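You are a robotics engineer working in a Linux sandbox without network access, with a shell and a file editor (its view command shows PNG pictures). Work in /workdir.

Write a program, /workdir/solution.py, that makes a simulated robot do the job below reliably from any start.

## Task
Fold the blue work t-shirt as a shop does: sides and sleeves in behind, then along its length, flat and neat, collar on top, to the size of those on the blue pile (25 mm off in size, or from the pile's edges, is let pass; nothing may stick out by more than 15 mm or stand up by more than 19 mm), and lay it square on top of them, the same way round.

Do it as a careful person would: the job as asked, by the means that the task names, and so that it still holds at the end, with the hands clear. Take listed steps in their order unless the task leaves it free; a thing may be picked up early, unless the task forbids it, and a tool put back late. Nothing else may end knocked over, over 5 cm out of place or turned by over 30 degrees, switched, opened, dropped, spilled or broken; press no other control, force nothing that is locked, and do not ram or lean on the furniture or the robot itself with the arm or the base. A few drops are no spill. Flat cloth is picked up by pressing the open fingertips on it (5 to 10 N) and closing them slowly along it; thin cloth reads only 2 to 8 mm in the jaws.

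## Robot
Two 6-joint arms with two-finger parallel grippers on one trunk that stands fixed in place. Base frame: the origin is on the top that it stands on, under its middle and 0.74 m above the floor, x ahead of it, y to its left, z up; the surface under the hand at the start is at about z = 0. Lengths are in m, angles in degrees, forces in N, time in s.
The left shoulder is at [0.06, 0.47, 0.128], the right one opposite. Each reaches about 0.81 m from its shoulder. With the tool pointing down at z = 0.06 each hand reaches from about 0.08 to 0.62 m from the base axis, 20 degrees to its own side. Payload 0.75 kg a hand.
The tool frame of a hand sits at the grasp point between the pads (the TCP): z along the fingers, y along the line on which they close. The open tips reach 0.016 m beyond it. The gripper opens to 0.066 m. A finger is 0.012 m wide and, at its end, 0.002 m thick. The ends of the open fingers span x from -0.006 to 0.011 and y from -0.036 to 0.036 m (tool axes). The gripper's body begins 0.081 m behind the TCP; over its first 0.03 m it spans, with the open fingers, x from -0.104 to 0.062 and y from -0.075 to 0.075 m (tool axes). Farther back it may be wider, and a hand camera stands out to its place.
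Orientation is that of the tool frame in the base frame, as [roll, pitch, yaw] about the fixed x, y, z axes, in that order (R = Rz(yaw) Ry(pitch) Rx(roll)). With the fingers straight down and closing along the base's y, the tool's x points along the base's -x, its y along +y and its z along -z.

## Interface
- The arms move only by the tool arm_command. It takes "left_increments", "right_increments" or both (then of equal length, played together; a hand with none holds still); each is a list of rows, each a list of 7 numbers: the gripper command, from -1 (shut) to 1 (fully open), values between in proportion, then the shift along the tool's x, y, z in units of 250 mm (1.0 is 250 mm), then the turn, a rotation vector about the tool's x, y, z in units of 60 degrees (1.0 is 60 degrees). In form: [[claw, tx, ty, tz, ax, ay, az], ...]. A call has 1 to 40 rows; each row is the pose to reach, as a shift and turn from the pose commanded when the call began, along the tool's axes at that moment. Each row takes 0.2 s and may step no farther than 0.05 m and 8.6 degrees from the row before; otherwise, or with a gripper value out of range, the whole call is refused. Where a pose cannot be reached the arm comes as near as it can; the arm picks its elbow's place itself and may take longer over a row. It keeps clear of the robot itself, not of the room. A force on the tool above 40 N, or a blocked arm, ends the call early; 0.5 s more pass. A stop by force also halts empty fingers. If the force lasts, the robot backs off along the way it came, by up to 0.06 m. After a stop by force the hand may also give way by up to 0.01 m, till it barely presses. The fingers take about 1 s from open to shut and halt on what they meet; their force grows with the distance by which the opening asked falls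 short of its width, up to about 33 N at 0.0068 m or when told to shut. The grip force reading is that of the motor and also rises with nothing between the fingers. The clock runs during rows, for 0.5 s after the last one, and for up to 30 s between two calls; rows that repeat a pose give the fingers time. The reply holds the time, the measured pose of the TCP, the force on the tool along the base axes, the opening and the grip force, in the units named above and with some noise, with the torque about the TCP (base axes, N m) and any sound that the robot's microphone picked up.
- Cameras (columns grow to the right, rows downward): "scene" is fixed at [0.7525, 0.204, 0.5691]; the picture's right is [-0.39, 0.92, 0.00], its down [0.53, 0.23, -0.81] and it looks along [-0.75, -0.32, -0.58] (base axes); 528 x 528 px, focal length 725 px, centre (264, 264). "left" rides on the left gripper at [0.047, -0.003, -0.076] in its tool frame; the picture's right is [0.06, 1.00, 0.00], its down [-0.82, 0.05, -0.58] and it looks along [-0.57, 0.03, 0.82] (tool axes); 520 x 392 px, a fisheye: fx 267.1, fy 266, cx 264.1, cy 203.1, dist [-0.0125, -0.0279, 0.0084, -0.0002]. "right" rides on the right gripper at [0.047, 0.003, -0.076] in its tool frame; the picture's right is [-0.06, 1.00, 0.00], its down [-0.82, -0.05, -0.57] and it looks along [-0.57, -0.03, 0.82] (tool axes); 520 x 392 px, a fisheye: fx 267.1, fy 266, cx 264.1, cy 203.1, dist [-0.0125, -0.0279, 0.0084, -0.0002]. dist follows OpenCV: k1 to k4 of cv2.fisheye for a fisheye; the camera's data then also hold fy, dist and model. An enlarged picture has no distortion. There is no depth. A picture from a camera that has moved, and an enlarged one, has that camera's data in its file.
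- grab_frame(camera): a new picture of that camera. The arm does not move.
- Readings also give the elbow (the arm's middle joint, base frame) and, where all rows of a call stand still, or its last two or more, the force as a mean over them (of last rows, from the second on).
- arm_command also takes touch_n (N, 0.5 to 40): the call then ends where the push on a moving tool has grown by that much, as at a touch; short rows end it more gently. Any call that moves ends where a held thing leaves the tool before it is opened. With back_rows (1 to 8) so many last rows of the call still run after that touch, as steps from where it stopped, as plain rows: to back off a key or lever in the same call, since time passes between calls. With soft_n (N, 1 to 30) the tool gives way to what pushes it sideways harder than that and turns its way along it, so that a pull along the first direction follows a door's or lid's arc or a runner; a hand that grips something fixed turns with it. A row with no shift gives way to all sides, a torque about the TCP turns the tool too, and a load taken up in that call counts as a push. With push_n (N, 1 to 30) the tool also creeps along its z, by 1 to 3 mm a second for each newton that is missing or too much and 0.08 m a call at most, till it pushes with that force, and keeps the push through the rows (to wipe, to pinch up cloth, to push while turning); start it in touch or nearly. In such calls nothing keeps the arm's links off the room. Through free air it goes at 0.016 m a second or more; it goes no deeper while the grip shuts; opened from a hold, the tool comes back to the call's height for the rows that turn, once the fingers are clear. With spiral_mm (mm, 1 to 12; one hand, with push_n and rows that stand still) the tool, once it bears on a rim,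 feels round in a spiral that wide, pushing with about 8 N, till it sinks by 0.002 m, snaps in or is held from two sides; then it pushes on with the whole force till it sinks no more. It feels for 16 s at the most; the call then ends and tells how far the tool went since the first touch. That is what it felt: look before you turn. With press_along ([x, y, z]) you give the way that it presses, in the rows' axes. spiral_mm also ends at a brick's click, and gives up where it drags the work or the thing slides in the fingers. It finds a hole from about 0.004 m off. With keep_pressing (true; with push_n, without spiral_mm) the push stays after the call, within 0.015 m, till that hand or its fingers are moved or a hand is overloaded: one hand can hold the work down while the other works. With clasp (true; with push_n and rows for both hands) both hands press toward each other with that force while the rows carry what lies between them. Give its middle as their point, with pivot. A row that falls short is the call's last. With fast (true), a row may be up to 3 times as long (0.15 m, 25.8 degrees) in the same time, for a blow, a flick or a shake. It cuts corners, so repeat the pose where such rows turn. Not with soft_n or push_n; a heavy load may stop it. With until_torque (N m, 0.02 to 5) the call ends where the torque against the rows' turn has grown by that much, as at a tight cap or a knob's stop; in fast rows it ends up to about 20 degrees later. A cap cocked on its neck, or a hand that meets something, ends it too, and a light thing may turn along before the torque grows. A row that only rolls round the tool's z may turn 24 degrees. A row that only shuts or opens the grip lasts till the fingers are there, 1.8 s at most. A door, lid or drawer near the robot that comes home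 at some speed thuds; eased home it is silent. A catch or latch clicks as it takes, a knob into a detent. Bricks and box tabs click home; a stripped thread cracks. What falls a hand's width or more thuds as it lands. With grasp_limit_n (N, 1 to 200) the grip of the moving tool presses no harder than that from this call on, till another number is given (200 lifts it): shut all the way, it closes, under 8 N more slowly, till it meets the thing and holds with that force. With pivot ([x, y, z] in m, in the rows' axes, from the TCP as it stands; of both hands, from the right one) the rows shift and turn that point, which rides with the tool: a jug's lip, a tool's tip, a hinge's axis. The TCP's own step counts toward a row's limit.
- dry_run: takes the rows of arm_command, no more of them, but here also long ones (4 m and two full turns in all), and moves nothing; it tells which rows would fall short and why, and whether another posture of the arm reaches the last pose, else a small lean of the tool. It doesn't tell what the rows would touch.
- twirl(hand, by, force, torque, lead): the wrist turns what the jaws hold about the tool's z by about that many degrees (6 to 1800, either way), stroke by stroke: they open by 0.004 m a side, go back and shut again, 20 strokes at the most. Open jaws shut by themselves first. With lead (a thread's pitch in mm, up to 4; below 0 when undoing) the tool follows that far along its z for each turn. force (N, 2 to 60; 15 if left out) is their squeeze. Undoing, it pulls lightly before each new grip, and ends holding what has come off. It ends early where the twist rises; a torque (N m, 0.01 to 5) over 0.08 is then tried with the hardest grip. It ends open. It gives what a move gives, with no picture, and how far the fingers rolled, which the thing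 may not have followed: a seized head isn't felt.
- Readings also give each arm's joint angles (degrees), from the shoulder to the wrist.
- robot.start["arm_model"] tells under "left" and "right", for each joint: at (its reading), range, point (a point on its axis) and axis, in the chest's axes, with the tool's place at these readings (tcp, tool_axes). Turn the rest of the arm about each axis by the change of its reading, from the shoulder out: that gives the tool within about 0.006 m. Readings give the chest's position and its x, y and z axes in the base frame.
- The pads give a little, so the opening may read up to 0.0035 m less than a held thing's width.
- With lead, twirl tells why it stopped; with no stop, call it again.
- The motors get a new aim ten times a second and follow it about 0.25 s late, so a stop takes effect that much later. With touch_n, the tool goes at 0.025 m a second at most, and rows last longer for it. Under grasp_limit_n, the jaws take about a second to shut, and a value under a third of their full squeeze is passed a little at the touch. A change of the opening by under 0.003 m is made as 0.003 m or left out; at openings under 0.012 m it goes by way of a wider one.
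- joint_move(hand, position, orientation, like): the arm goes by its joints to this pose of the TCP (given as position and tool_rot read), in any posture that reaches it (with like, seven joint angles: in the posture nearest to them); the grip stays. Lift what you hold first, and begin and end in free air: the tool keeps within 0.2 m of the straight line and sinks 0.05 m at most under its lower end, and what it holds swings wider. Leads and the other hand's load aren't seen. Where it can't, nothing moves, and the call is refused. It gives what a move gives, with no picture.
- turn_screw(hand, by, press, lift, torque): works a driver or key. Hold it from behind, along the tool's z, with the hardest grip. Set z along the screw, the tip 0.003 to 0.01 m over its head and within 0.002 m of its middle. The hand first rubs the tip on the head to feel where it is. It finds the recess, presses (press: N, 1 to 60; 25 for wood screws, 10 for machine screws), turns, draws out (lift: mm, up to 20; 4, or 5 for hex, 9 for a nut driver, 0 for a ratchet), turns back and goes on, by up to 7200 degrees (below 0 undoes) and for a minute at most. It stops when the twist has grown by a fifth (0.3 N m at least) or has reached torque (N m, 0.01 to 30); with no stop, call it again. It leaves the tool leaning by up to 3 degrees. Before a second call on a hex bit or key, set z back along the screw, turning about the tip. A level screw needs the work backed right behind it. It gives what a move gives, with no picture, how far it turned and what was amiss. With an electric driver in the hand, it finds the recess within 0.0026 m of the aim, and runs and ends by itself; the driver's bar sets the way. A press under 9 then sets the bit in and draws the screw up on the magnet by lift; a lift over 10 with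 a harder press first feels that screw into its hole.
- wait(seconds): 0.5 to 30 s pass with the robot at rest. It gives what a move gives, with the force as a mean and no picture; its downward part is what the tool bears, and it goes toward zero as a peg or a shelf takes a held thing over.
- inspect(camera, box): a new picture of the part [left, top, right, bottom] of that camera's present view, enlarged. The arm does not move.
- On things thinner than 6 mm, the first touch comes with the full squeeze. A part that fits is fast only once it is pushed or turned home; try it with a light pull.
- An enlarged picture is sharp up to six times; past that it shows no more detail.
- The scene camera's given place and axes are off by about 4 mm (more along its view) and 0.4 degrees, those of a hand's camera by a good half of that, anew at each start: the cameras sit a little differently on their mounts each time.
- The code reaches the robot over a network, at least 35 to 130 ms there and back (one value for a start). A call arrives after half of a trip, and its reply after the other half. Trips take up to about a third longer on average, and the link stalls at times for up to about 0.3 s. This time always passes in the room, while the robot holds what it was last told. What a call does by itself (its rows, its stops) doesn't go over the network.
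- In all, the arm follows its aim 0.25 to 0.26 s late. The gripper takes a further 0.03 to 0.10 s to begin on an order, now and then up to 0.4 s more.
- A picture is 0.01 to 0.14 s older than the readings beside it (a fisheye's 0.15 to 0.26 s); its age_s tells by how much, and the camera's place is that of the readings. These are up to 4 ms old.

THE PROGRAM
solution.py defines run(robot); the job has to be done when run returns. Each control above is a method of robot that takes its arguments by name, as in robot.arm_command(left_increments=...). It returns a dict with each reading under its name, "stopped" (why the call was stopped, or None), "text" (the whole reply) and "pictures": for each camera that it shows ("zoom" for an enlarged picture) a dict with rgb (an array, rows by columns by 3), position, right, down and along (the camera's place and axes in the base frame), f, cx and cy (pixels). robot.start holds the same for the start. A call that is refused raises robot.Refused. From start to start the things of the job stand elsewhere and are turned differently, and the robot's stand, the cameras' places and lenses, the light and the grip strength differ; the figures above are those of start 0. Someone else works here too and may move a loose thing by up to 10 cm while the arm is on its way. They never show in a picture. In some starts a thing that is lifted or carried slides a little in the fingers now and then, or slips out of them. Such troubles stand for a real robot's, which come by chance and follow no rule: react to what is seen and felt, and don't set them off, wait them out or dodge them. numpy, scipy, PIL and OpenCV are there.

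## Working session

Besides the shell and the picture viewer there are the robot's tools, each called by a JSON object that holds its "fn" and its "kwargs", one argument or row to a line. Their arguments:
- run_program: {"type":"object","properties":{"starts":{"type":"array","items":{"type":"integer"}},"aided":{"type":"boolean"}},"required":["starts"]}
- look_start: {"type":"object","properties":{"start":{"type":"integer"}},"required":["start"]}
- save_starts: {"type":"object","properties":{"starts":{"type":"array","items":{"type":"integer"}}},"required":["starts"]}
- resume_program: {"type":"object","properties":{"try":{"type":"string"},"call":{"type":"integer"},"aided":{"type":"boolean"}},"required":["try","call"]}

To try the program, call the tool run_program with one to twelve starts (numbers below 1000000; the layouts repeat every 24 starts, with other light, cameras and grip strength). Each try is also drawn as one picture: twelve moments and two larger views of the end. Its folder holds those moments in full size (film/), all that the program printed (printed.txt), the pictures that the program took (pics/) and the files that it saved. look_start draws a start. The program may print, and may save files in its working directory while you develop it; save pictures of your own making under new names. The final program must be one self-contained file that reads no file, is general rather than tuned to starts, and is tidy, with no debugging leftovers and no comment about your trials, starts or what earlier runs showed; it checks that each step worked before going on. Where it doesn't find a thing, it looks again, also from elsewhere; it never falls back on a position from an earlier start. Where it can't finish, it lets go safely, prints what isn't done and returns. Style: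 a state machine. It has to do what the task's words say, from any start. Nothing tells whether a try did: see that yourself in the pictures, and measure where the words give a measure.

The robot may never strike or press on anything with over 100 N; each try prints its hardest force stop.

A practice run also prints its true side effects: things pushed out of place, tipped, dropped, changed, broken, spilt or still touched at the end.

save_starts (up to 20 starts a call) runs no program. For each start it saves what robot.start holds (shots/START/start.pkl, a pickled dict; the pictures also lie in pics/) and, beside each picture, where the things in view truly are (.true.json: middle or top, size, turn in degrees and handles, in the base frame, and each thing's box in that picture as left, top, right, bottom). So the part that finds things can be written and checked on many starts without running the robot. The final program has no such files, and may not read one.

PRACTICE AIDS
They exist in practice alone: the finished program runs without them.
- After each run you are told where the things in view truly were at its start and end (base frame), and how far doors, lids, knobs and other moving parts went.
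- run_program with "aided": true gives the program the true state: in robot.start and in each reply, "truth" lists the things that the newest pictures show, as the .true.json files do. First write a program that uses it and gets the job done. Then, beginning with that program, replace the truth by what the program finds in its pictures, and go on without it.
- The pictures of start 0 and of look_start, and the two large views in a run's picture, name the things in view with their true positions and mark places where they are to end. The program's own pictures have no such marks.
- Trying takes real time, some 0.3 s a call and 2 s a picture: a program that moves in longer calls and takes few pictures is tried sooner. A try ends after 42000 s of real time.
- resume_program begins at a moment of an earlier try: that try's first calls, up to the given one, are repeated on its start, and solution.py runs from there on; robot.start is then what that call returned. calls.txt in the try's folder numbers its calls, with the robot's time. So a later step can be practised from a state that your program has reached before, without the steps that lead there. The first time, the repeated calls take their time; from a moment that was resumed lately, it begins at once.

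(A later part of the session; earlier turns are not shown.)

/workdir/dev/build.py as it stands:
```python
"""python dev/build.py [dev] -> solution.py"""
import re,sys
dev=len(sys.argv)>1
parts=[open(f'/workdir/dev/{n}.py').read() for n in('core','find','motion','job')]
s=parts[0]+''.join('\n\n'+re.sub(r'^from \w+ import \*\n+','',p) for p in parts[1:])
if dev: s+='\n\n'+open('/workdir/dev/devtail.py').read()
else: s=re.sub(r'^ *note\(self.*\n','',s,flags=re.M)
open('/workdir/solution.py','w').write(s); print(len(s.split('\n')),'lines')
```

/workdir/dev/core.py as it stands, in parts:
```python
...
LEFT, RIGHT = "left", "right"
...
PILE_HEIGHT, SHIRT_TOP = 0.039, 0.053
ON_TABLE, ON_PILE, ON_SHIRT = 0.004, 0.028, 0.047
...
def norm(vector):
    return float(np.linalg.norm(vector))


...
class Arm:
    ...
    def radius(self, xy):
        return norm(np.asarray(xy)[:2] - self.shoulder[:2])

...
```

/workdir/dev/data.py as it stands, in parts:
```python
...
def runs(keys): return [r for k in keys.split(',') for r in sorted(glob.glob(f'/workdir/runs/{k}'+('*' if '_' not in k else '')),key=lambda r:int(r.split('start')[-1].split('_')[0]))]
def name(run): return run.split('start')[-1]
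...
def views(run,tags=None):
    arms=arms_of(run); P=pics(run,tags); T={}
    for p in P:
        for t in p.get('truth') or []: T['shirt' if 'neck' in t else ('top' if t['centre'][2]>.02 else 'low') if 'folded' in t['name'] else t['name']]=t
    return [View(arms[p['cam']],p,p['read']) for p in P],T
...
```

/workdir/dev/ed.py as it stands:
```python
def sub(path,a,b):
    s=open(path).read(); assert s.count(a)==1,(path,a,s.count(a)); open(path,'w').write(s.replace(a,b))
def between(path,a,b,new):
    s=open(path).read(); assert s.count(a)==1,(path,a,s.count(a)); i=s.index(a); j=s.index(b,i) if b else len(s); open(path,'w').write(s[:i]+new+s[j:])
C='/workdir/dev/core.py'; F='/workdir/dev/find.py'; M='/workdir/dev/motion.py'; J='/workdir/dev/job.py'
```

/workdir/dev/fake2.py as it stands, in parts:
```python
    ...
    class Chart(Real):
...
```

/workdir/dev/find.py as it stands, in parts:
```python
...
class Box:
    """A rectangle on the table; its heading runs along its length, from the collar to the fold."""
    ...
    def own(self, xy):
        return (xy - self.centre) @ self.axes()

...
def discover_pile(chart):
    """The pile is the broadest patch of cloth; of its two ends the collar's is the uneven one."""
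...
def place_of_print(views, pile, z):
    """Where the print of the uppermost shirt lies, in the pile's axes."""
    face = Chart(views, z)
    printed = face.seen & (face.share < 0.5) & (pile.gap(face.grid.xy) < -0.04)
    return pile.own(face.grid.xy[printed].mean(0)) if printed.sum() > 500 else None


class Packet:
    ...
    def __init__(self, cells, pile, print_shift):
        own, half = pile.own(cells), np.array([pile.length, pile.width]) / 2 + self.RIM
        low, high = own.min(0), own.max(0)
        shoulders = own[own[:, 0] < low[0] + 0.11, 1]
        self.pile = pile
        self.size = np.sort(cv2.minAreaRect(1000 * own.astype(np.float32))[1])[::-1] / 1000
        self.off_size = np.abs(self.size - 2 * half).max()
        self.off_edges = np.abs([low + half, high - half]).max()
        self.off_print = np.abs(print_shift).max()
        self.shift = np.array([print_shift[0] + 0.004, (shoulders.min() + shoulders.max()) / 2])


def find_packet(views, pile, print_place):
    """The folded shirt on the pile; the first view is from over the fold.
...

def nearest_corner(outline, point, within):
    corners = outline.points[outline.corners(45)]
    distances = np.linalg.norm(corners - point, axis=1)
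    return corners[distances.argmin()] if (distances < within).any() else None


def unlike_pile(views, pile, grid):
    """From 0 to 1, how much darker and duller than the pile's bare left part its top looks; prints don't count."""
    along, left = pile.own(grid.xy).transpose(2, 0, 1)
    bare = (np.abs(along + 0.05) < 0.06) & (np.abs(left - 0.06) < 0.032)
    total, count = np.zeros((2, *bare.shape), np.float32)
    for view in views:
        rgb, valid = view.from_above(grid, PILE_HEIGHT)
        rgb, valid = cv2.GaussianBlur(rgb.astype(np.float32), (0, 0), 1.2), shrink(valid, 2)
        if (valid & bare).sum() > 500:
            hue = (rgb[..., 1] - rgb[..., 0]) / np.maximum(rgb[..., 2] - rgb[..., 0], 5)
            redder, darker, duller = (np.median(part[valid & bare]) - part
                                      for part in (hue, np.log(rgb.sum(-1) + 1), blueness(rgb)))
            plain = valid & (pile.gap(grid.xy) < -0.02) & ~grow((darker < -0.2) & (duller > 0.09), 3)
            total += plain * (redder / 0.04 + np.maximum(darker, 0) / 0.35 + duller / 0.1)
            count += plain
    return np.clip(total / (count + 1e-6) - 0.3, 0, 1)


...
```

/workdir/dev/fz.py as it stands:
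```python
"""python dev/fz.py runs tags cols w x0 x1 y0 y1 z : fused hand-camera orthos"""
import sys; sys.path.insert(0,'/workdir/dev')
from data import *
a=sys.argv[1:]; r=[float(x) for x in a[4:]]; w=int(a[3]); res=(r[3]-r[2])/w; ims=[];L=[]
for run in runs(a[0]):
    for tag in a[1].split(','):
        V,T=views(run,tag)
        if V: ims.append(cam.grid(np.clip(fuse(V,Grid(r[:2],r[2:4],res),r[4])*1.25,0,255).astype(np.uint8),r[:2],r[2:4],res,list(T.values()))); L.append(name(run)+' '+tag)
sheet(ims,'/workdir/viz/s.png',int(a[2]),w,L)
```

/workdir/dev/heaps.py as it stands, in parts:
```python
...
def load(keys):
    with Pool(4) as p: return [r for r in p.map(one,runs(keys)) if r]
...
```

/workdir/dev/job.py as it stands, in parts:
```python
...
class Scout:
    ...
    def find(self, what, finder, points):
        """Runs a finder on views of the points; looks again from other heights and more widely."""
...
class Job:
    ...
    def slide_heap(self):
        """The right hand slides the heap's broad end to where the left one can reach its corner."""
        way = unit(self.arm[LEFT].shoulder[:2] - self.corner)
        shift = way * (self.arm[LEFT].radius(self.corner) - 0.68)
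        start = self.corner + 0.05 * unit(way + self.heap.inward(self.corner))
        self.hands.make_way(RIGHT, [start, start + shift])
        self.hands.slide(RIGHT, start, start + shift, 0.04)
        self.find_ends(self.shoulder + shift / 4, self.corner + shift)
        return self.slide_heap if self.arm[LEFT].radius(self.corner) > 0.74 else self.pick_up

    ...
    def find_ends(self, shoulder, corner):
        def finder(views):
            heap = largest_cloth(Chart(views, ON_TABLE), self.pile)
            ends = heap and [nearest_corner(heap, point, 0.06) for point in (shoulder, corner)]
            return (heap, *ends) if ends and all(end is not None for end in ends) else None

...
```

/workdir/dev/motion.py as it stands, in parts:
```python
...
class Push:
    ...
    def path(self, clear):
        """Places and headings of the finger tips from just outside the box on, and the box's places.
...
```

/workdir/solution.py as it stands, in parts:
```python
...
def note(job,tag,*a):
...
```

```bash
cd /workdir && python - <<'E'
import sys; sys.path.insert(0,'dev')
from ed import *
between(F,"def nearest_corner(","def unlike_pile",'''def nearest_corner(outline, point):
    """The corner nearest to a point; a blunt one counts only close by, and where there is no sharp one."""
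    for least, within in ((40, 0.07), (14, 0.025)):
        corners = outline.points[outline.corners(least)]
        distances = np.linalg.norm(corners - point, axis=1)
        if (distances < within).any():
            return corners[distances.argmin()]
    return None


''')
sub(J,"nearest_corner(heap, point, 0.06)","nearest_corner(heap, point)")
sub(J,"self.find_ends(self.shoulder + shift / 4, self.corner + shift)","self.find_ends(self.shoulder, self.corner + shift)")
sub(J,"radius(self.corner) - 0.68)","radius(self.corner) - 0.692)")
E
cat dev/devtail.py; cat dev/fin.py; for s in 742 744; do grep -E '^(REL|## (packet|final|laid|patted))' runs/051_start$s/log.txt | cut -c1-330; done
```

```text
import sys; sys.path.insert(0,'/workdir/dev')
from rec import *
def zoom(r,p,size):
    c=r.start['pictures']['scene']; d=np.subtract(p,c['position']); k=c['f']/(d@c['along']); u,v=c['cx']+k*(d@c['right']),c['cy']+k*(d@c['down']); s=min(k*size,263)
    u,v=np.clip([u,v],s,527-s)
    try: r.inspect(camera='scene',box=[int(u-s),int(v-s),int(u+s),int(v+s)])
    except Exception as e: log('zoom',e)
def rel(r):
    if 'top' not in r.truth or 'shirt' not in r.truth: return
    t,s=r.truth['top'],r.truth['shirt']; B=Box(t['centre'][:2],t['yaw']-90,.372,.286); f=lambda p:'(%d,%d)'%tuple(B.own(np.array(p[:2]))*1e3)
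    log('   REL',r.tag,'slab',t['centre'],t['yaw'],'low',r.truth.get('low',{}).get('centre'),r.truth.get('low',{}).get('yaw'),'N',f(s['neck']),'M',f(s['centre']),'own',*map(f,s['own_corners']),'quad',*map(f,s['corners']),'top',s['top_z'])
def note(job,tag,*a):
    hands=getattr(job,'hands',job); r=hands.robot; real='fake' not in os.getcwd()
    if tag=='hover': return
    r.tag=tag.replace('_','')+(str(job.retries) if tag in('square_up','packet') else '')
    if tag in('hang3',) and real: zoom(r,(.15,.13,.2),.26)
    if tag in('final',) and real: zoom(r,(.36,.13,.06),.25)
    if tag in('ridge','regrip'): return
    log('##',tag,*[{k:np.round(v,3).tolist() for k,v in x.items()} if isinstance(x,dict) else np.round(x,3) for x in a])
    if tag in('up','hang2','turn','hang3','laid','packet','final','rolls','end','fold_sides','take_fold','spread','pick_up') and real:
        r.scene()
        if tag in('laid','packet','final','rolls','end'): rel(r)
    pickle.dump(({k:v for k,v in vars(job).items() if k in('shoulder','corner','heap','flat') and type(v).__name__=='ndarray'},{k:vars(v) for k,v in vars(job).items() if type(v).__name__=='Box'},job.hands.aim,job.hands.claw,{h:(a.offsets,a.mount) for h,a in job.arm.items()},job.scout.y_range),open(f's{r.n:03d}_{tag}.pk','wb'))
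def run(robot):
    robot=Rec(robot); job=Job(robot); robot.hands=job.hands; exec(open('/workdir/dev/variants.py').read(),dict(globals(),job=job,n=START())); job.run()
"""python dev/fin.py runs: last square_up views as orthos"""
import sys; sys.path.insert(0,'/workdir/dev')
from data import *
r=[.14,.62,-.1,.34]; w=450; res=(r[3]-r[2])/w; ims=[];L=[]
for run in runs(sys.argv[1]):
    for tag in('packet2','squareup2','squareup1','squareup0'):
        V,T=views(run,tag)
        if V: ims.append(cam.grid(np.clip(fuse(V,Grid(r[:2],r[2:4],res),.05)*1.3,0,255).astype(np.uint8),r[:2],r[2:4],res,[T[k] for k in T if k!='low'])); L.append(name(run)+' '+tag); break
sheet(ims,'/workdir/viz/s.png',4,w,L)
## laid
## patted
## packet {'pile': [0.371, 0.111], 'size': [0.376, 0.296], 'off_size': 0.004, 'off_edges': 0.007, 'off_print': 0.024, 'shift': [0.028, 0.005]}
## packet {'pile': [0.371, 0.111], 'size': [0.38, 0.303], 'off_size': 0.011, 'off_edges': 0.021, 'off_print': 0.014, 'shift': [-0.008, 0.001]}
## final {'pile': [0.371, 0.111], 'size': [0.379, 0.304], 'off_size': 0.012, 'off_edges': 0.021, 'off_print': 0.012, 'shift': [-0.006, 0.002]}
## laid
## patted
## packet {'pile': [0.369, 0.117], 'size': [0.368, 0.295], 'off_size': 0.01, 'off_edges': 0.009, 'off_print': 0.005, 'shift': [-0.001, -0.004]}
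## final {'pile': [0.369, 0.117], 'size': [0.369, 0.295], 'off_size': 0.01, 'off_edges': 0.009, 'off_print': 0.005, 'shift': [-0.001, -0.004]}
```

```bash
cd /workdir && cat > dev/al.py <<'E'
import sys,re; sys.path.insert(0,'/workdir/dev')
from data import *
import find
from multiprocessing import Pool
class P2(find.Packet):
    def __init__(s,cells,pile,shift):
        super().__init__(cells,pile,shift); own=pile.own(cells); half=np.array([pile.length,pile.width])/2+s.RIM
        s.lo,s.hi=own.min(0)+half,own.max(0)-half
find.Packet=P2
def one(run):
    out=[]
    V0,T0=views(run,'survey'); p0=discover_pile(Chart(V0,ON_PILE)); pp=place_of_print(V0,p0,PILE_HEIGHT)
    f=sorted(glob.glob(run+'/s*_square_up.pk'))
    if not f: return []
    pile=Box(**pickle.load(open(f[0],'rb'))[1]['pile'])
    for tag in('squareup0','squareup1','squareup2','checkfold'):
        V,T=views(run,tag); V=[v for v in V if v.arm.name==LEFT][:3]
        if len(V)<3: continue
        k=find_packet(V[::-1],pile,pp)
        if k is None: out.append(name(run)+' none'); continue
        d=pile.own(k.pile.centre)[0]; pile=k.pile
        s='%s %-9s print %4.0f collar %4.0f fold %4.0f sum %4.0f drawn %3.0f'%(name(run),tag,k.shift[0]*1e3,k.lo[0]*1e3,k.hi[0]*1e3,(k.lo[0]+k.hi[0])*1e3,d*1e3)
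        if 'top' in T and 'shirt' in T:
            t=T['top']; B=Box(t['centre'][:2],t['yaw']-90,.372,.286); q=B.own(np.array(T['shirt']['corners'])[:,:2])[:,0]
            s+='  TRUE neck %4.0f mid %4.0f quad %4.0f %4.0f pile err %4.0f'%(B.own(np.array(T['shirt']['neck'][:2]))[0]*1e3,B.own(np.array(T['shirt']['centre'][:2]))[0]*1e3,q.min()*1e3,q.max()*1e3,B.own(pile.centre)[0]*1e3)
        out.append(s)
    return out
with Pool(8) as p:
    for s in p.map(one,runs(sys.argv[1])): print('\n'.join(s))
E
python dev/al.py 044,051
```

```text
728 squareup0 print   -5 collar   -4 fold   -3 sum   -7 drawn   0  TRUE neck -161 mid   12 quad -154  175 pile err    5
728 squareup1 print   -7 collar   -4 fold   -5 sum   -9 drawn   0  TRUE neck -165 mid   11 quad -153  173 pile err    5
729 squareup0 print    7 collar    2 fold   12 sum   14 drawn   0  TRUE neck -149 mid   20 quad -143  186 pile err   -0
729 squareup1 print    4 collar    2 fold   10 sum   12 drawn   0  TRUE neck -152 mid   20 quad -145  187 pile err   -0
730 squareup0 print    7 collar    3 fold    2 sum    4 drawn   0  TRUE neck -154 mid   17 quad -149  178 pile err    9
731 squareup0 print    6 collar   -5 fold   -5 sum  -10 drawn   0  TRUE neck -161 mid   13 quad -146  168 pile err   -2
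731 squareup1 print    4 collar   -4 fold   -5 sum   -9 drawn   0  TRUE neck -164 mid   12 quad -152  167 pile err   -2
732 squareup0 print   -6 collar   -1 fold   -2 sum   -3 drawn   0  TRUE neck -167 mid   12 quad -159  177 pile err    0
733 squareup0 print   -6 collar   -7 fold   -6 sum  -13 drawn   0  TRUE neck -167 mid    7 quad -149  168 pile err    4
734 squareup0 print  -36 collar  -23 fold  -16 sum  -39 drawn  31  TRUE neck -194 mid  -27 quad -195  134 pile err    2
734 squareup1 print  -52 collar  -25 fold  -13 sum  -38 drawn  -1  TRUE neck -199 mid  -33 quad -193  128 pile err    2
734 squareup2 print  -71 collar  -38 fold  -15 sum  -53 drawn  -1  TRUE neck -203 mid  -42 quad -201  117 pile err    1
735 squareup0 print    6 collar   -3 fold   -5 sum   -8 drawn   0  TRUE neck -157 mid   13 quad -138  173 pile err    2
736 squareup0 print   -9 collar   -2 fold   -4 sum   -6 drawn   0  TRUE neck -168 mid    9 quad -157  165 pile err    2
737 squareup0 print    7 collar   -5 fold   -4 sum  -10 drawn   0  TRUE neck -154 mid   14 quad -143  174 pile err    1
738 squareup0 print    7 collar    1 fold   -3 sum   -2 drawn   0  TRUE neck -155 mid   15 quad -157  176 pile err    2
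739 squareup0 print    3 collar   -2 fold   -5 sum   -6 drawn   0  TRUE neck -161 mid   12 quad -147  166 pile err    3
739 squareup1 print    1 collar   -2 fold   -6 sum   -7 drawn   0  TRUE neck -165 mid   12 quad -147  164 pile err    3
740 squareup0 print   -3 collar   -3 fold   -1 sum   -4 drawn   0  TRUE neck -158 mid   13 quad -162  177 pile err    7
740 checkfold print   -3 collar   -3 fold    1 sum   -2 drawn   0  TRUE neck -160 mid   13 quad -162  179 pile err    7
741 squareup0 print   -5 collar    6 fold    3 sum    9 drawn   0  TRUE neck -166 mid   14 quad -154  178 pile err    3
741 checkfold print   -5 collar    8 fold    2 sum   11 drawn   0  TRUE neck -166 mid   14 quad -155  181 pile err    3
742 squareup0 print   28 collar    3 fold    3 sum    5 drawn   0  TRUE neck -180 mid   14 quad -134  169 pile err   -6
742 squareup1 print   -8 collar  -21 fold  -17 sum  -37 drawn   0  TRUE neck -197 mid  -15 quad -166  139 pile err   -6
742 checkfold print   -6 collar  -21 fold  -16 sum  -37 drawn   0  TRUE neck -197 mid  -15 quad -165  137 pile err   -6

744 squareup0 print   -0 collar   -1 fold   -3 sum   -5 drawn   0  TRUE neck -163 mid   13 quad -156  171 pile err   -1
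744 checkfold print   -1 collar   -3 fold   -3 sum   -7 drawn   0  TRUE neck -163 mid   13 quad -156  172 pile err   -1
745 squareup0 print   -0 collar    4 fold   -6 sum   -2 drawn   0  TRUE neck -163 mid   13 quad -155  169 pile err   -1
745 squareup1 print   -1 collar    3 fold   -6 sum   -3 drawn   0  TRUE neck -163 mid   13 quad -154  169 pile err   -1
745 checkfold print   -2 collar    3 fold   -5 sum   -2 drawn   0  TRUE neck -164 mid   13 quad -153  169 pile err   -1
746 squareup0 print    3 collar    2 fold   -3 sum   -1 drawn   0  TRUE neck -156 mid   17 quad -151  178 pile err    7
746 checkfold print    3 collar    1 fold   -1 sum    0 drawn   0  TRUE neck -156 mid   17 quad -151  179 pile err    7
747 squareup0 print    1 collar   -0 fold   -7 sum   -8 drawn   0  TRUE neck -162 mid    7 quad -144  164 pile err    3
747 squareup1 print   -0 collar    2 fold   -7 sum   -6 drawn   0  TRUE neck -163 mid    7 quad -147  164 pile err    3
747 checkfold print   -1 collar    2 fold   -7 sum   -6 drawn   0  TRUE neck -163 mid    7 quad -146  163 pile err    3
748 squareup0 print   -5 collar    3 fold    1 sum    4 drawn   0  TRUE neck -169 mid    8 quad -170  171 pile err   -6
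748 checkfold print   -4 collar    3 fold   -1 sum    2 drawn   0  TRUE neck -169 mid    8 quad -169  171 pile err   -6
749 squareup0 print   -0 collar    4 fold    6 sum   10 drawn   0  TRUE neck -163 mid   18 quad -164  186 pile err    7
749 squareup1 print   -1 collar    5 fold    6 sum   11 drawn   0  TRUE neck -161 mid   18 quad -159  184 pile err    7
749 checkfold print   -2 collar    5 fold    6 sum   10 drawn   0  TRUE neck -162 mid   18 quad -159  185 pile err    7
750 squareup0 print    9 collar   -3 fold    3 sum    1 drawn   0  TRUE neck -151 mid   22 quad -147  180 pile err    7
750 checkfold print    7 collar   -2 fold    3 sum    1 drawn   0  TRUE neck -151 mid   22 quad -148  179 pile err    7
751 squareup0 print    2 collar   -8 fold   -1 sum   -9 drawn   0  TRUE neck -152 mid   18 quad -151  182 pile err    7
751 checkfold print    2 collar   -8 fold    0 sum   -7 drawn   0  TRUE neck -152 mid   18 quad -151  182 pile err    7
```

```bash
cd /workdir && python - <<'E'
import sys; sys.path.insert(0,'dev')
from ed import *
sub(F,"""        self.shift = np.array([print_shift[0] + 0.004, (shoulders.min() + shoulders.max()) / 2])
""","""        agreed = np.median([print_shift[0] + 0.004, low[0] + high[0], 0])  # what both the print and the outline show
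        self.shift = np.array([agreed, (shoulders.min() + shoulders.max()) / 2])
""")
E
python dev/fz.py 051_start742,051_start744,051_start740 spread,foldsides 2 800 0.1 0.66 -0.55 0.5 0.01
```

```text
Traceback (most recent call last):
  File "/workdir/dev/fz.py", line 9, in <module>
    sheet(ims,'/workdir/viz/s.png',int(a[2]),w,L)
    ~~~~~^^^^^^^^^^^^^^^^^^^^^^^^^^^^^^^^^^^^^^^^
  File "/workdir/dev/sheet.py", line 15, in sheet
    cv2.imwrite(out,np.vstack(rows)[...,::-1])
                    ~~~~~~~~~^^^^^^
ValueError: need at least one array to concatenate
```

View /workdir/viz/s.png

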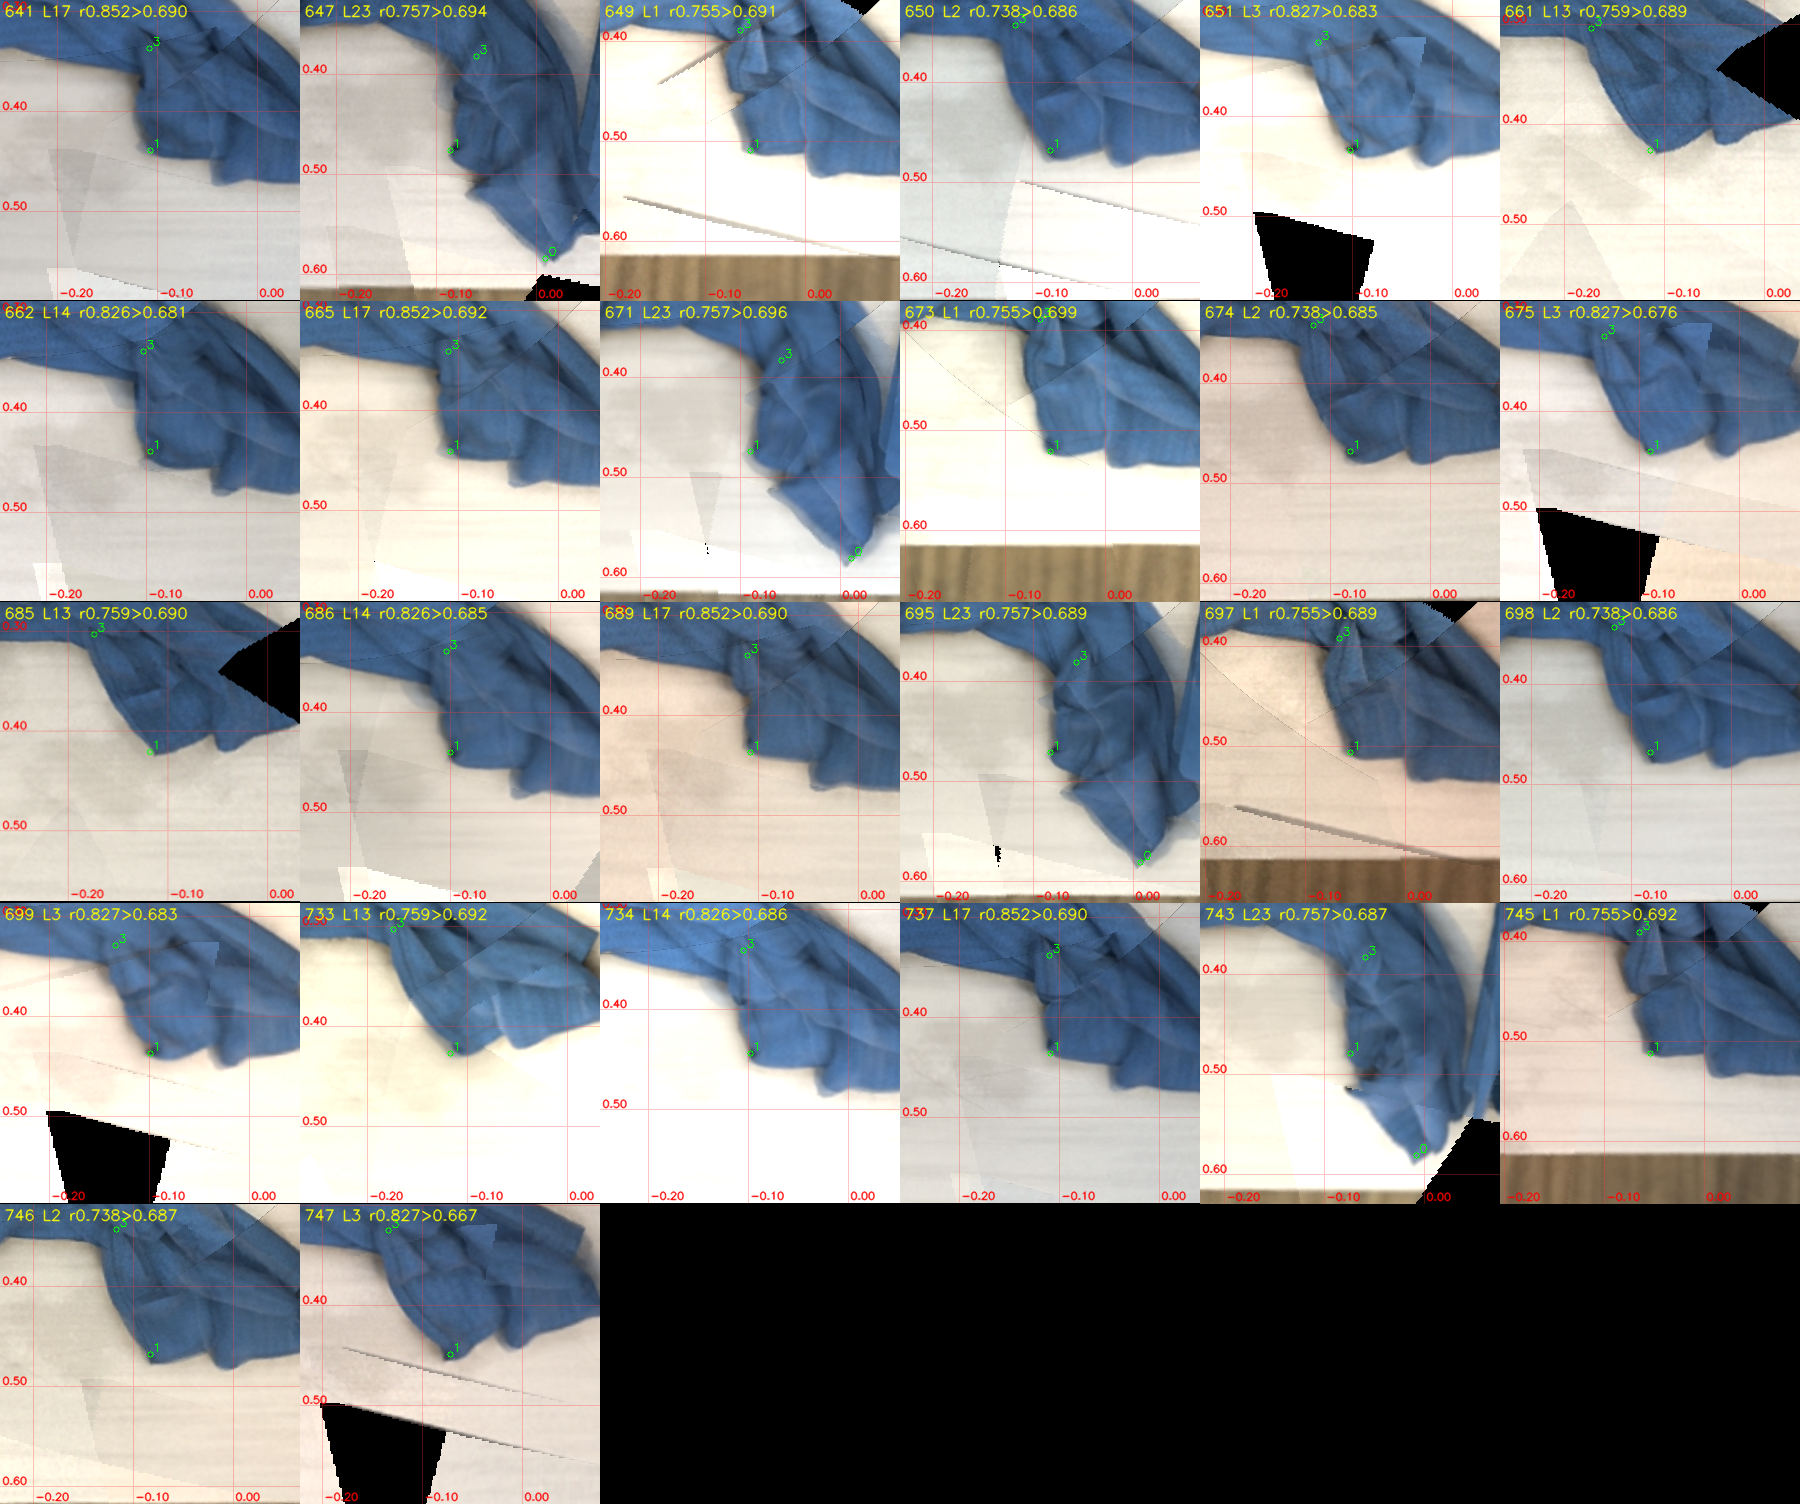

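```bash
cd /workdir && python dev/fz.py 051_start742,051_start744,051_start740 up,turn 2 750 0.1 0.66 -0.55 0.5 0.01
```

```text
(no output)
```

View /workdir/viz/s.png

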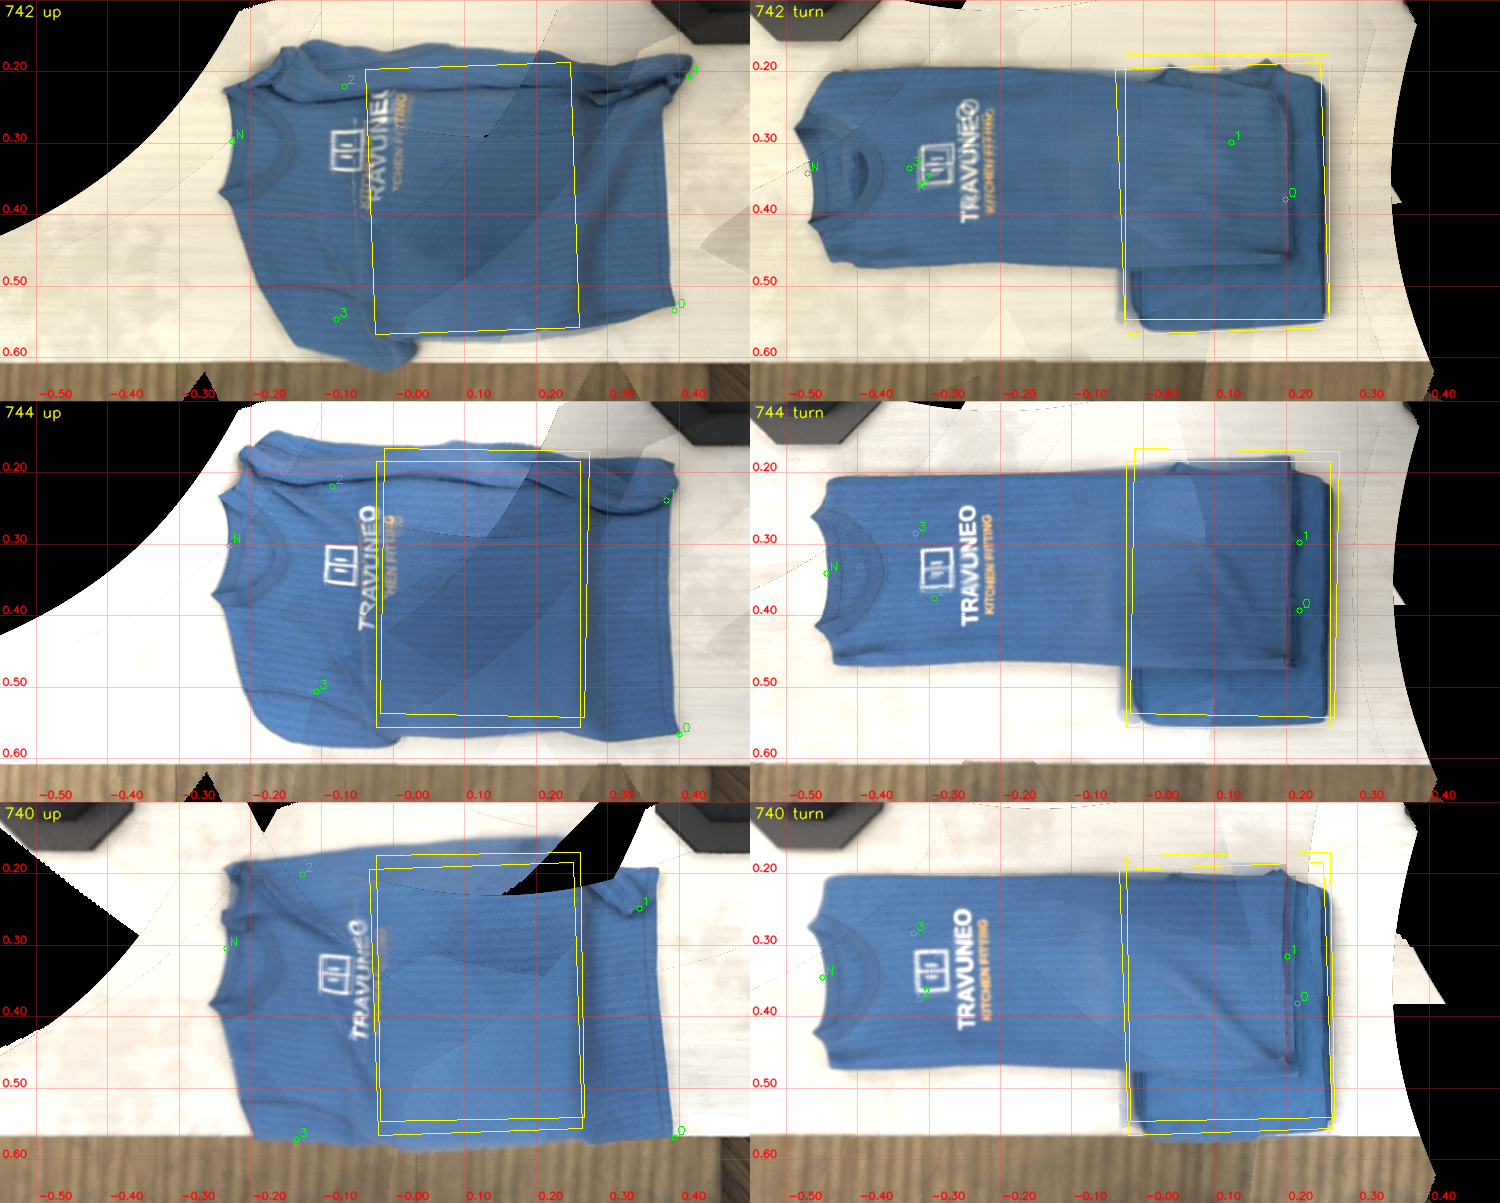

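```bash
cd /workdir && python dev/build.py dev && timeout 550 python dev/fake2.py 9 14 23 2>&1 | tail -30 | cut -c1-200; python dev/build.py; grep -c "note(" solution.py; awk 'length>120' solution.py; python -c "import ast;ast.parse(open('/workdir/solution.py').read())"; wc -l solution.py; mkdir -p dev/old052 && cp dev/{core,find,motion,job}.py dev/old052/
```

```text
1568 lines
The shirt measures 356 x 283 mm; its edges lie up to 15 mm and its print 0 mm from the pile's.
Done.
== 9 time 297.2 calls 134 looks 56 pushes 7
The shirt measures 346 x 278 mm; its edges lie up to 12 mm and its print 0 mm from the pile's.
Done.
== 14 time 304.4 calls 142 looks 59 pushes 3
The shirt measures 346 x 278 mm; its edges lie up to 22 mm and its print 0 mm from the pile's.
Done.
== 23 time 290.2 calls 133 looks 55 pushes 3
1515 lines
0
1514 solution.py
```

{"fn": "run_program", "kwargs": {
  "starts": [756,757,758,759,760,761,762,763,764,765,766,767]
}}

```text
start 756: the program ran to its end; ended at 315 s after 167 calls; force stops 0; side effects: none; picture: runs/052_start756/film.png
truly, at the start (base frame, m): blue work t-shirt middle [0.326, 0.031, 0.021], its own corners (two of the hem, then the upper outer ends) [[0.489, 0.267, 0.012], [0.465, 0.104, 0.002], [0.309, -0.157, 0.008], [0.324, 0.105, 0.035]], the middle of its top edge [0.344, -0.169, 0.002], 23% lying open
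truly, at the end (base frame, m): blue work t-shirt middle [0.394, 0.525, 0.05], its own corners (two of the hem, then the upper outer ends) [[0.254, 0.457, 0.047], [0.258, 0.569, 0.047], [0.293, 0.524, 0.045], [0.295, 0.51, 0.053]], the middle of its top edge [0.214, 0.527, 0.041], 29% lying open; folded blue work t-shirt middle [0.385, 0.522, 0.029], turned 89.0 degrees; folded blue work t-shirt middle [0.368, 0.511, 0.009], turned 90.0 degrees
The shirt measures 373 x 301 mm; its edges lie up to 8 mm and its print 15 mm from the pile's.
Done.

start 757: the program ran to its end; ended at 304 s after 171 calls; force stops 0; side effects: none; picture: runs/052_start757/film.png
truly, at the start (base frame, m): blue work t-shirt middle [0.313, -0.267, 0.021], its own corners (two of the hem, then the upper outer ends) [[0.459, -0.021, 0.012], [0.446, -0.184, 0.002], [0.309, -0.456, 0.008], [0.305, -0.193, 0.035]], the middle of its top edge [0.345, -0.465, 0.002], 23% lying open; folded blue work t-shirt middle [0.363, 0.326, 0.029], turned 80.0 degrees; folded blue work t-shirt middle [0.348, 0.324, 0.009], turned 77.0 degrees
truly, at the end (base frame, m): blue work t-shirt middle [0.385, 0.335, 0.05], its own corners (two of the hem, then the upper outer ends) [[0.231, 0.263, 0.048], [0.226, 0.357, 0.045], [0.289, 0.343, 0.048], [0.32, 0.312, 0.046]], the middle of its top edge [0.215, 0.346, 0.041], 28% lying open; folded blue work t-shirt middle [0.375, 0.334, 0.029], turned 91.0 degrees; folded blue work t-shirt middle [0.356, 0.328, 0.009], turned 91.0 degrees
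The shirt measures 362 x 288 mm; its edges lie up to 7 mm and its print 10 mm from the pile's.
Done.

start 758: the program ran to its end; ended at 337 s after 197 calls; force stops 0; side effects: none; picture: runs/052_start758/film.png
truly, at the start (base frame, m): blue work t-shirt middle [0.347, -0.236, 0.021], its own corners (two of the hem, then the upper outer ends) [[0.593, -0.088, 0.012], [0.504, -0.227, 0.002], [0.254, -0.4, 0.008], [0.376, -0.167, 0.035]], the middle of its top edge [0.282, -0.426, 0.002], 23% lying open; folded blue work t-shirt middle [0.319, 0.23, 0.029], turned 85.0 degrees; folded blue work t-shirt middle [0.302, 0.233, 0.009], turned 82.0 degrees
truly, at the end (base frame, m): blue work t-shirt middle [0.342, 0.241, 0.05], its own corners (two of the hem, then the upper outer ends) [[0.209, 0.141, 0.048], [0.195, 0.253, 0.048], [0.252, 0.211, 0.047], [0.262, 0.201, 0.053]], the middle of its top edge [0.169, 0.229, 0.041], 28% lying open; folded blue work t-shirt middle [0.33, 0.236, 0.029], turned 96.0 degrees; folded blue work t-shirt middle [0.32, 0.224, 0.009], turned 96.0 degrees
The shirt measures 369 x 297 mm; its edges lie up to 8 mm and its print 8 mm from the pile's.
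Done.

start 759: the program ran to its end; ended at 315 s after 169 calls; force stops 0; side effects: none; picture: runs/052_start759/film.png
truly, at the start (base frame, m): blue work t-shirt middle [0.314, -0.015, 0.021], its own corners (two of the hem, then the upper outer ends) [[0.516, 0.188, 0.012], [0.464, 0.032, 0.002], [0.264, -0.197, 0.008], [0.325, 0.058, 0.035]], the middle of its top edge [0.297, -0.215, 0.002], 23% lying open; folded blue work t-shirt middle [0.364, 0.386, 0.029], turned 90.0 degrees; folded blue work t-shirt middle [0.347, 0.382, 0.009], turned 88.0 degrees
truly, at the end (base frame, m): blue work t-shirt middle [0.383, 0.394, 0.05], its own corners (two of the hem, then the upper outer ends) [[0.244, 0.321, 0.047], [0.226, 0.45, 0.046], [0.3, 0.413, 0.049], [0.283, 0.369, 0.053]], the middle of its top edge [0.21, 0.403, 0.041], 29% lying open; folded blue work t-shirt middle [0.369, 0.392, 0.029], turned 90.0 degrees; folded blue work t-shirt middle [0.355, 0.385, 0.009], turned 90.0 degrees
The shirt measures 367 x 309 mm; its edges lie up to 16 mm and its print 5 mm from the pile's.
Done.

start 760: the program ran to its end; ended at 328 s after 180 calls; force stops 0; side effects: none; picture: runs/052_start760/film.png
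truly, at the start (base frame, m): blue work t-shirt middle [0.35, -0.02, 0.021], its own corners (two of the hem, then the upper outer ends) [[0.584, 0.145, 0.012], [0.505, 0.001, 0.002], [0.269, -0.191, 0.008], [0.373, 0.051, 0.035]], the middle of its top edge [0.298, -0.214, 0.002], 23% lying open
truly, at the end (base frame, m): blue work t-shirt middle [0.377, 0.524, 0.05], its own corners (two of the hem, then the upper outer ends) [[0.24, 0.445, 0.047], [0.23, 0.548, 0.046], [0.274, 0.552, 0.048], [0.278, 0.494, 0.059]], the middle of its top edge [0.207, 0.514, 0.041], 28% lying open; folded blue work t-shirt middle [0.364, 0.512, 0.029], turned 94.0 degrees; folded blue work t-shirt middle [0.349, 0.5, 0.009], turned 95.0 degrees
The shirt measures 370 x 301 mm; its edges lie up to 10 mm and its print 13 mm from the pile's.
Done.

start 761: the program ran to its end; ended at 285 s after 156 calls; force stops 0; side effects: none; picture: runs/052_start761/film.png
truly, at the start (base frame, m): blue work t-shirt middle [0.348, -0.252, 0.021], its own corners (two of the hem, then the upper outer ends) [[0.606, -0.127, 0.012], [0.505, -0.256, 0.002], [0.241, -0.407, 0.008], [0.383, -0.186, 0.035]], the middle of its top edge [0.266, -0.435, 0.002], 23% lying open; folded blue work t-shirt middle [0.363, 0.292, 0.029], turned 85.0 degrees; folded blue work t-shirt middle [0.346, 0.295, 0.009], turned 83.0 degrees
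truly, at the end (base frame, m): blue work t-shirt middle [0.381, 0.298, 0.051], its own corners (two of the hem, then the upper outer ends) [[0.239, 0.188, 0.044], [0.244, 0.349, 0.047], [0.282, 0.283, 0.045], [0.299, 0.33, 0.056]], the middle of its top edge [0.203, 0.287, 0.041], 28% lying open; folded blue work t-shirt middle [0.377, 0.293, 0.029], turned 94.0 degrees; folded blue work t-shirt middle [0.358, 0.292, 0.009], turned 92.0 degrees
The shirt measures 368 x 302 mm; its edges lie up to 11 mm and its print 14 mm from the pile's.
Done.

start 762: the program ran to its end; ended at 315 s after 168 calls; force stops 0; side effects: none; picture: runs/052_start762/film.png
truly, at the start (base frame, m): blue work t-shirt middle [0.297, -0.106, 0.021], its own corners (two of the hem, then the upper outer ends) [[0.39, 0.165, 0.012], [0.411, 0.002, 0.002], [0.331, -0.292, 0.008], [0.275, -0.035, 0.035]], the middle of its top edge [0.368, -0.294, 0.002], 23% lying open; folded blue work t-shirt middle [0.386, 0.4, 0.029], turned 87.0 degrees; folded blue work t-shirt middle [0.37, 0.401, 0.009], turned 84.0 degrees
truly, at the end (base frame, m): blue work t-shirt middle [0.399, 0.421, 0.05], its own corners (two of the hem, then the upper outer ends) [[0.257, 0.36, 0.046], [0.254, 0.463, 0.052], [0.3, 0.449, 0.048], [0.304, 0.416, 0.057]], the middle of its top edge [0.222, 0.436, 0.041], 28% lying open; folded blue work t-shirt middle [0.387, 0.418, 0.029], turned 88.0 degrees; folded blue work t-shirt middle [0.368, 0.414, 0.009], turned 89.0 degrees
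The shirt measures 369 x 303 mm; its edges lie up to 12 mm and its print 9 mm from the pile's.
Done.

start 763: the program ran to its end; ended at 303 s after 178 calls; force stops 0; side effects: none; picture: runs/052_start763/film.png
truly, at the start (base frame, m): blue work t-shirt middle [0.373, -0.006, 0.021], its own corners (two of the hem, then the upper outer ends) [[0.606, 0.161, 0.012], [0.529, 0.016, 0.002], [0.294, -0.178, 0.008], [0.396, 0.064, 0.035]], the middle of its top edge [0.324, -0.201, 0.002], 23% lying open; folded blue work t-shirt middle [0.362, 0.41, 0.029], turned 79.0 degrees; folded blue work t-shirt middle [0.346, 0.408, 0.009], turned 77.0 degrees
truly, at the end (base frame, m): blue work t-shirt middle [0.375, 0.411, 0.051], its own corners (two of the hem, then the upper outer ends) [[0.239, 0.327, 0.044], [0.234, 0.444, 0.051], [0.285, 0.45, 0.051], [0.276, 0.381, 0.045]], the middle of its top edge [0.196, 0.412, 0.041], 29% lying open; folded blue work t-shirt middle [0.361, 0.411, 0.029], turned 88.0 degrees; folded blue work t-shirt middle [0.339, 0.398, 0.009], turned 89.0 degrees
The shirt measures 374 x 298 mm; its edges lie up to 13 mm and its print 11 mm from the pile's.
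Done.

start 764: the program ran to its end; ended at 316 s after 168 calls; force stops 0; side effects: none; picture: runs/052_start764/film.png
truly, at the start (base frame, m): blue work t-shirt middle [0.25, -0.03, 0.021], its own corners (two of the hem, then the upper outer ends) [[0.435, 0.189, 0.012], [0.396, 0.03, 0.002], [0.215, -0.215, 0.008], [0.255, 0.044, 0.035]], the middle of its top edge [0.25, -0.231, 0.002], 23% lying open; folded blue work t-shirt middle [0.36, 0.464, 0.029], turned 89.0 degrees; folded blue work t-shirt middle [0.343, 0.463, 0.009], turned 86.0 degrees
truly, at the end (base frame, m): blue work t-shirt middle [0.383, 0.47, 0.05], its own corners (two of the hem, then the upper outer ends) [[0.243, 0.405, 0.046], [0.235, 0.507, 0.045], [0.279, 0.494, 0.051], [0.296, 0.452, 0.053]], the middle of its top edge [0.21, 0.467, 0.041], 28% lying open; folded blue work t-shirt middle [0.369, 0.466, 0.029], turned 92.0 degrees; folded blue work t-shirt middle [0.352, 0.456, 0.009], turned 92.0 degrees
The shirt measures 369 x 295 mm; its edges lie up to 6 mm and its print 7 mm from the pile's.
Done.

start 765: the program ran to its end; ended at 306 s after 167 calls; force stops 0; side effects: none; picture: runs/052_start765/film.png
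truly, at the start (base frame, m): blue work t-shirt middle [0.374, 0.018, 0.021], its own corners (two of the hem, then the upper outer ends) [[0.578, 0.22, 0.012], [0.524, 0.065, 0.002], [0.323, -0.164, 0.008], [0.386, 0.091, 0.035]], the middle of its top edge [0.356, -0.182, 0.002], 23% lying open
truly, at the end (base frame, m): blue work t-shirt middle [0.403, 0.555, 0.05], its own corners (two of the hem, then the upper outer ends) [[0.259, 0.494, 0.041], [0.268, 0.571, 0.047], [0.301, 0.575, 0.049], [0.299, 0.547, 0.054]], the middle of its top edge [0.224, 0.575, 0.041], 29% lying open; folded blue work t-shirt middle [0.389, 0.556, 0.029], turned 87.0 degrees; folded blue work t-shirt middle [0.377, 0.561, 0.009], turned 86.0 degrees
The shirt measures 371 x 309 mm; its edges lie up to 10 mm and its print 7 mm from the pile's.
Done.

start 766: the program ran to its end; ended at 325 s after 172 calls; force stops 0; side effects: none; picture: runs/052_start766/film.png
truly, at the start (base frame, m): blue work t-shirt middle [0.408, -0.001, 0.021], its own corners (two of the hem, then the upper outer ends) [[0.596, 0.216, 0.012], [0.554, 0.057, 0.002], [0.372, -0.186, 0.008], [0.414, 0.073, 0.035]], the middle of its top edge [0.406, -0.202, 0.002], 23% lying open; worktop oil bottle middle [0.545, -0.825, 0.052], turned 90.0 degrees
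truly, at the end (base frame, m): blue work t-shirt middle [0.38, 0.536, 0.05], its own corners (two of the hem, then the upper outer ends) [[0.221, 0.467, 0.041], [0.231, 0.57, 0.047], [0.325, 0.513, 0.048], [0.309, 0.561, 0.051]], the middle of its top edge [0.204, 0.52, 0.041], 28% lying open; folded blue work t-shirt middle [0.368, 0.538, 0.029], turned 92.0 degrees; folded blue work t-shirt middle [0.352, 0.537, 0.009], turned 91.0 degrees
The shirt measures 364 x 295 mm; its edges lie up to 9 mm and its print 10 mm from the pile's.
Done.

start 767: the program ran to its end; ended at 316 s after 164 calls; force stops 0; side effects: none; picture: runs/052_start767/film.png
truly, at the start (base frame, m): blue work t-shirt middle [0.361, -0.145, 0.021], its own corners (two of the hem, then the upper outer ends) [[0.605, 0.006, 0.012], [0.517, -0.133, 0.002], [0.27, -0.31, 0.008], [0.389, -0.076, 0.035]], the middle of its top edge [0.298, -0.335, 0.002], 23% lying open; folded blue work t-shirt middle [0.329, 0.21, 0.029], turned 81.0 degrees; folded blue work t-shirt middle [0.313, 0.21, 0.009], turned 79.0 degrees
truly, at the end (base frame, m): blue work t-shirt middle [0.352, 0.214, 0.05], its own corners (two of the hem, then the upper outer ends) [[0.213, 0.118, 0.045], [0.184, 0.237, 0.046], [0.285, 0.201, 0.044], [0.276, 0.219, 0.059]], the middle of its top edge [0.19, 0.191, 0.041], 27% lying open; folded blue work t-shirt middle [0.34, 0.214, 0.029], turned 98.0 degrees; folded blue work t-shirt middle [0.325, 0.2, 0.009], turned 96.0 degrees
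The shirt measures 369 x 297 mm; its edges lie up to 12 mm and its print 3 mm from the pile's.
Done.
```

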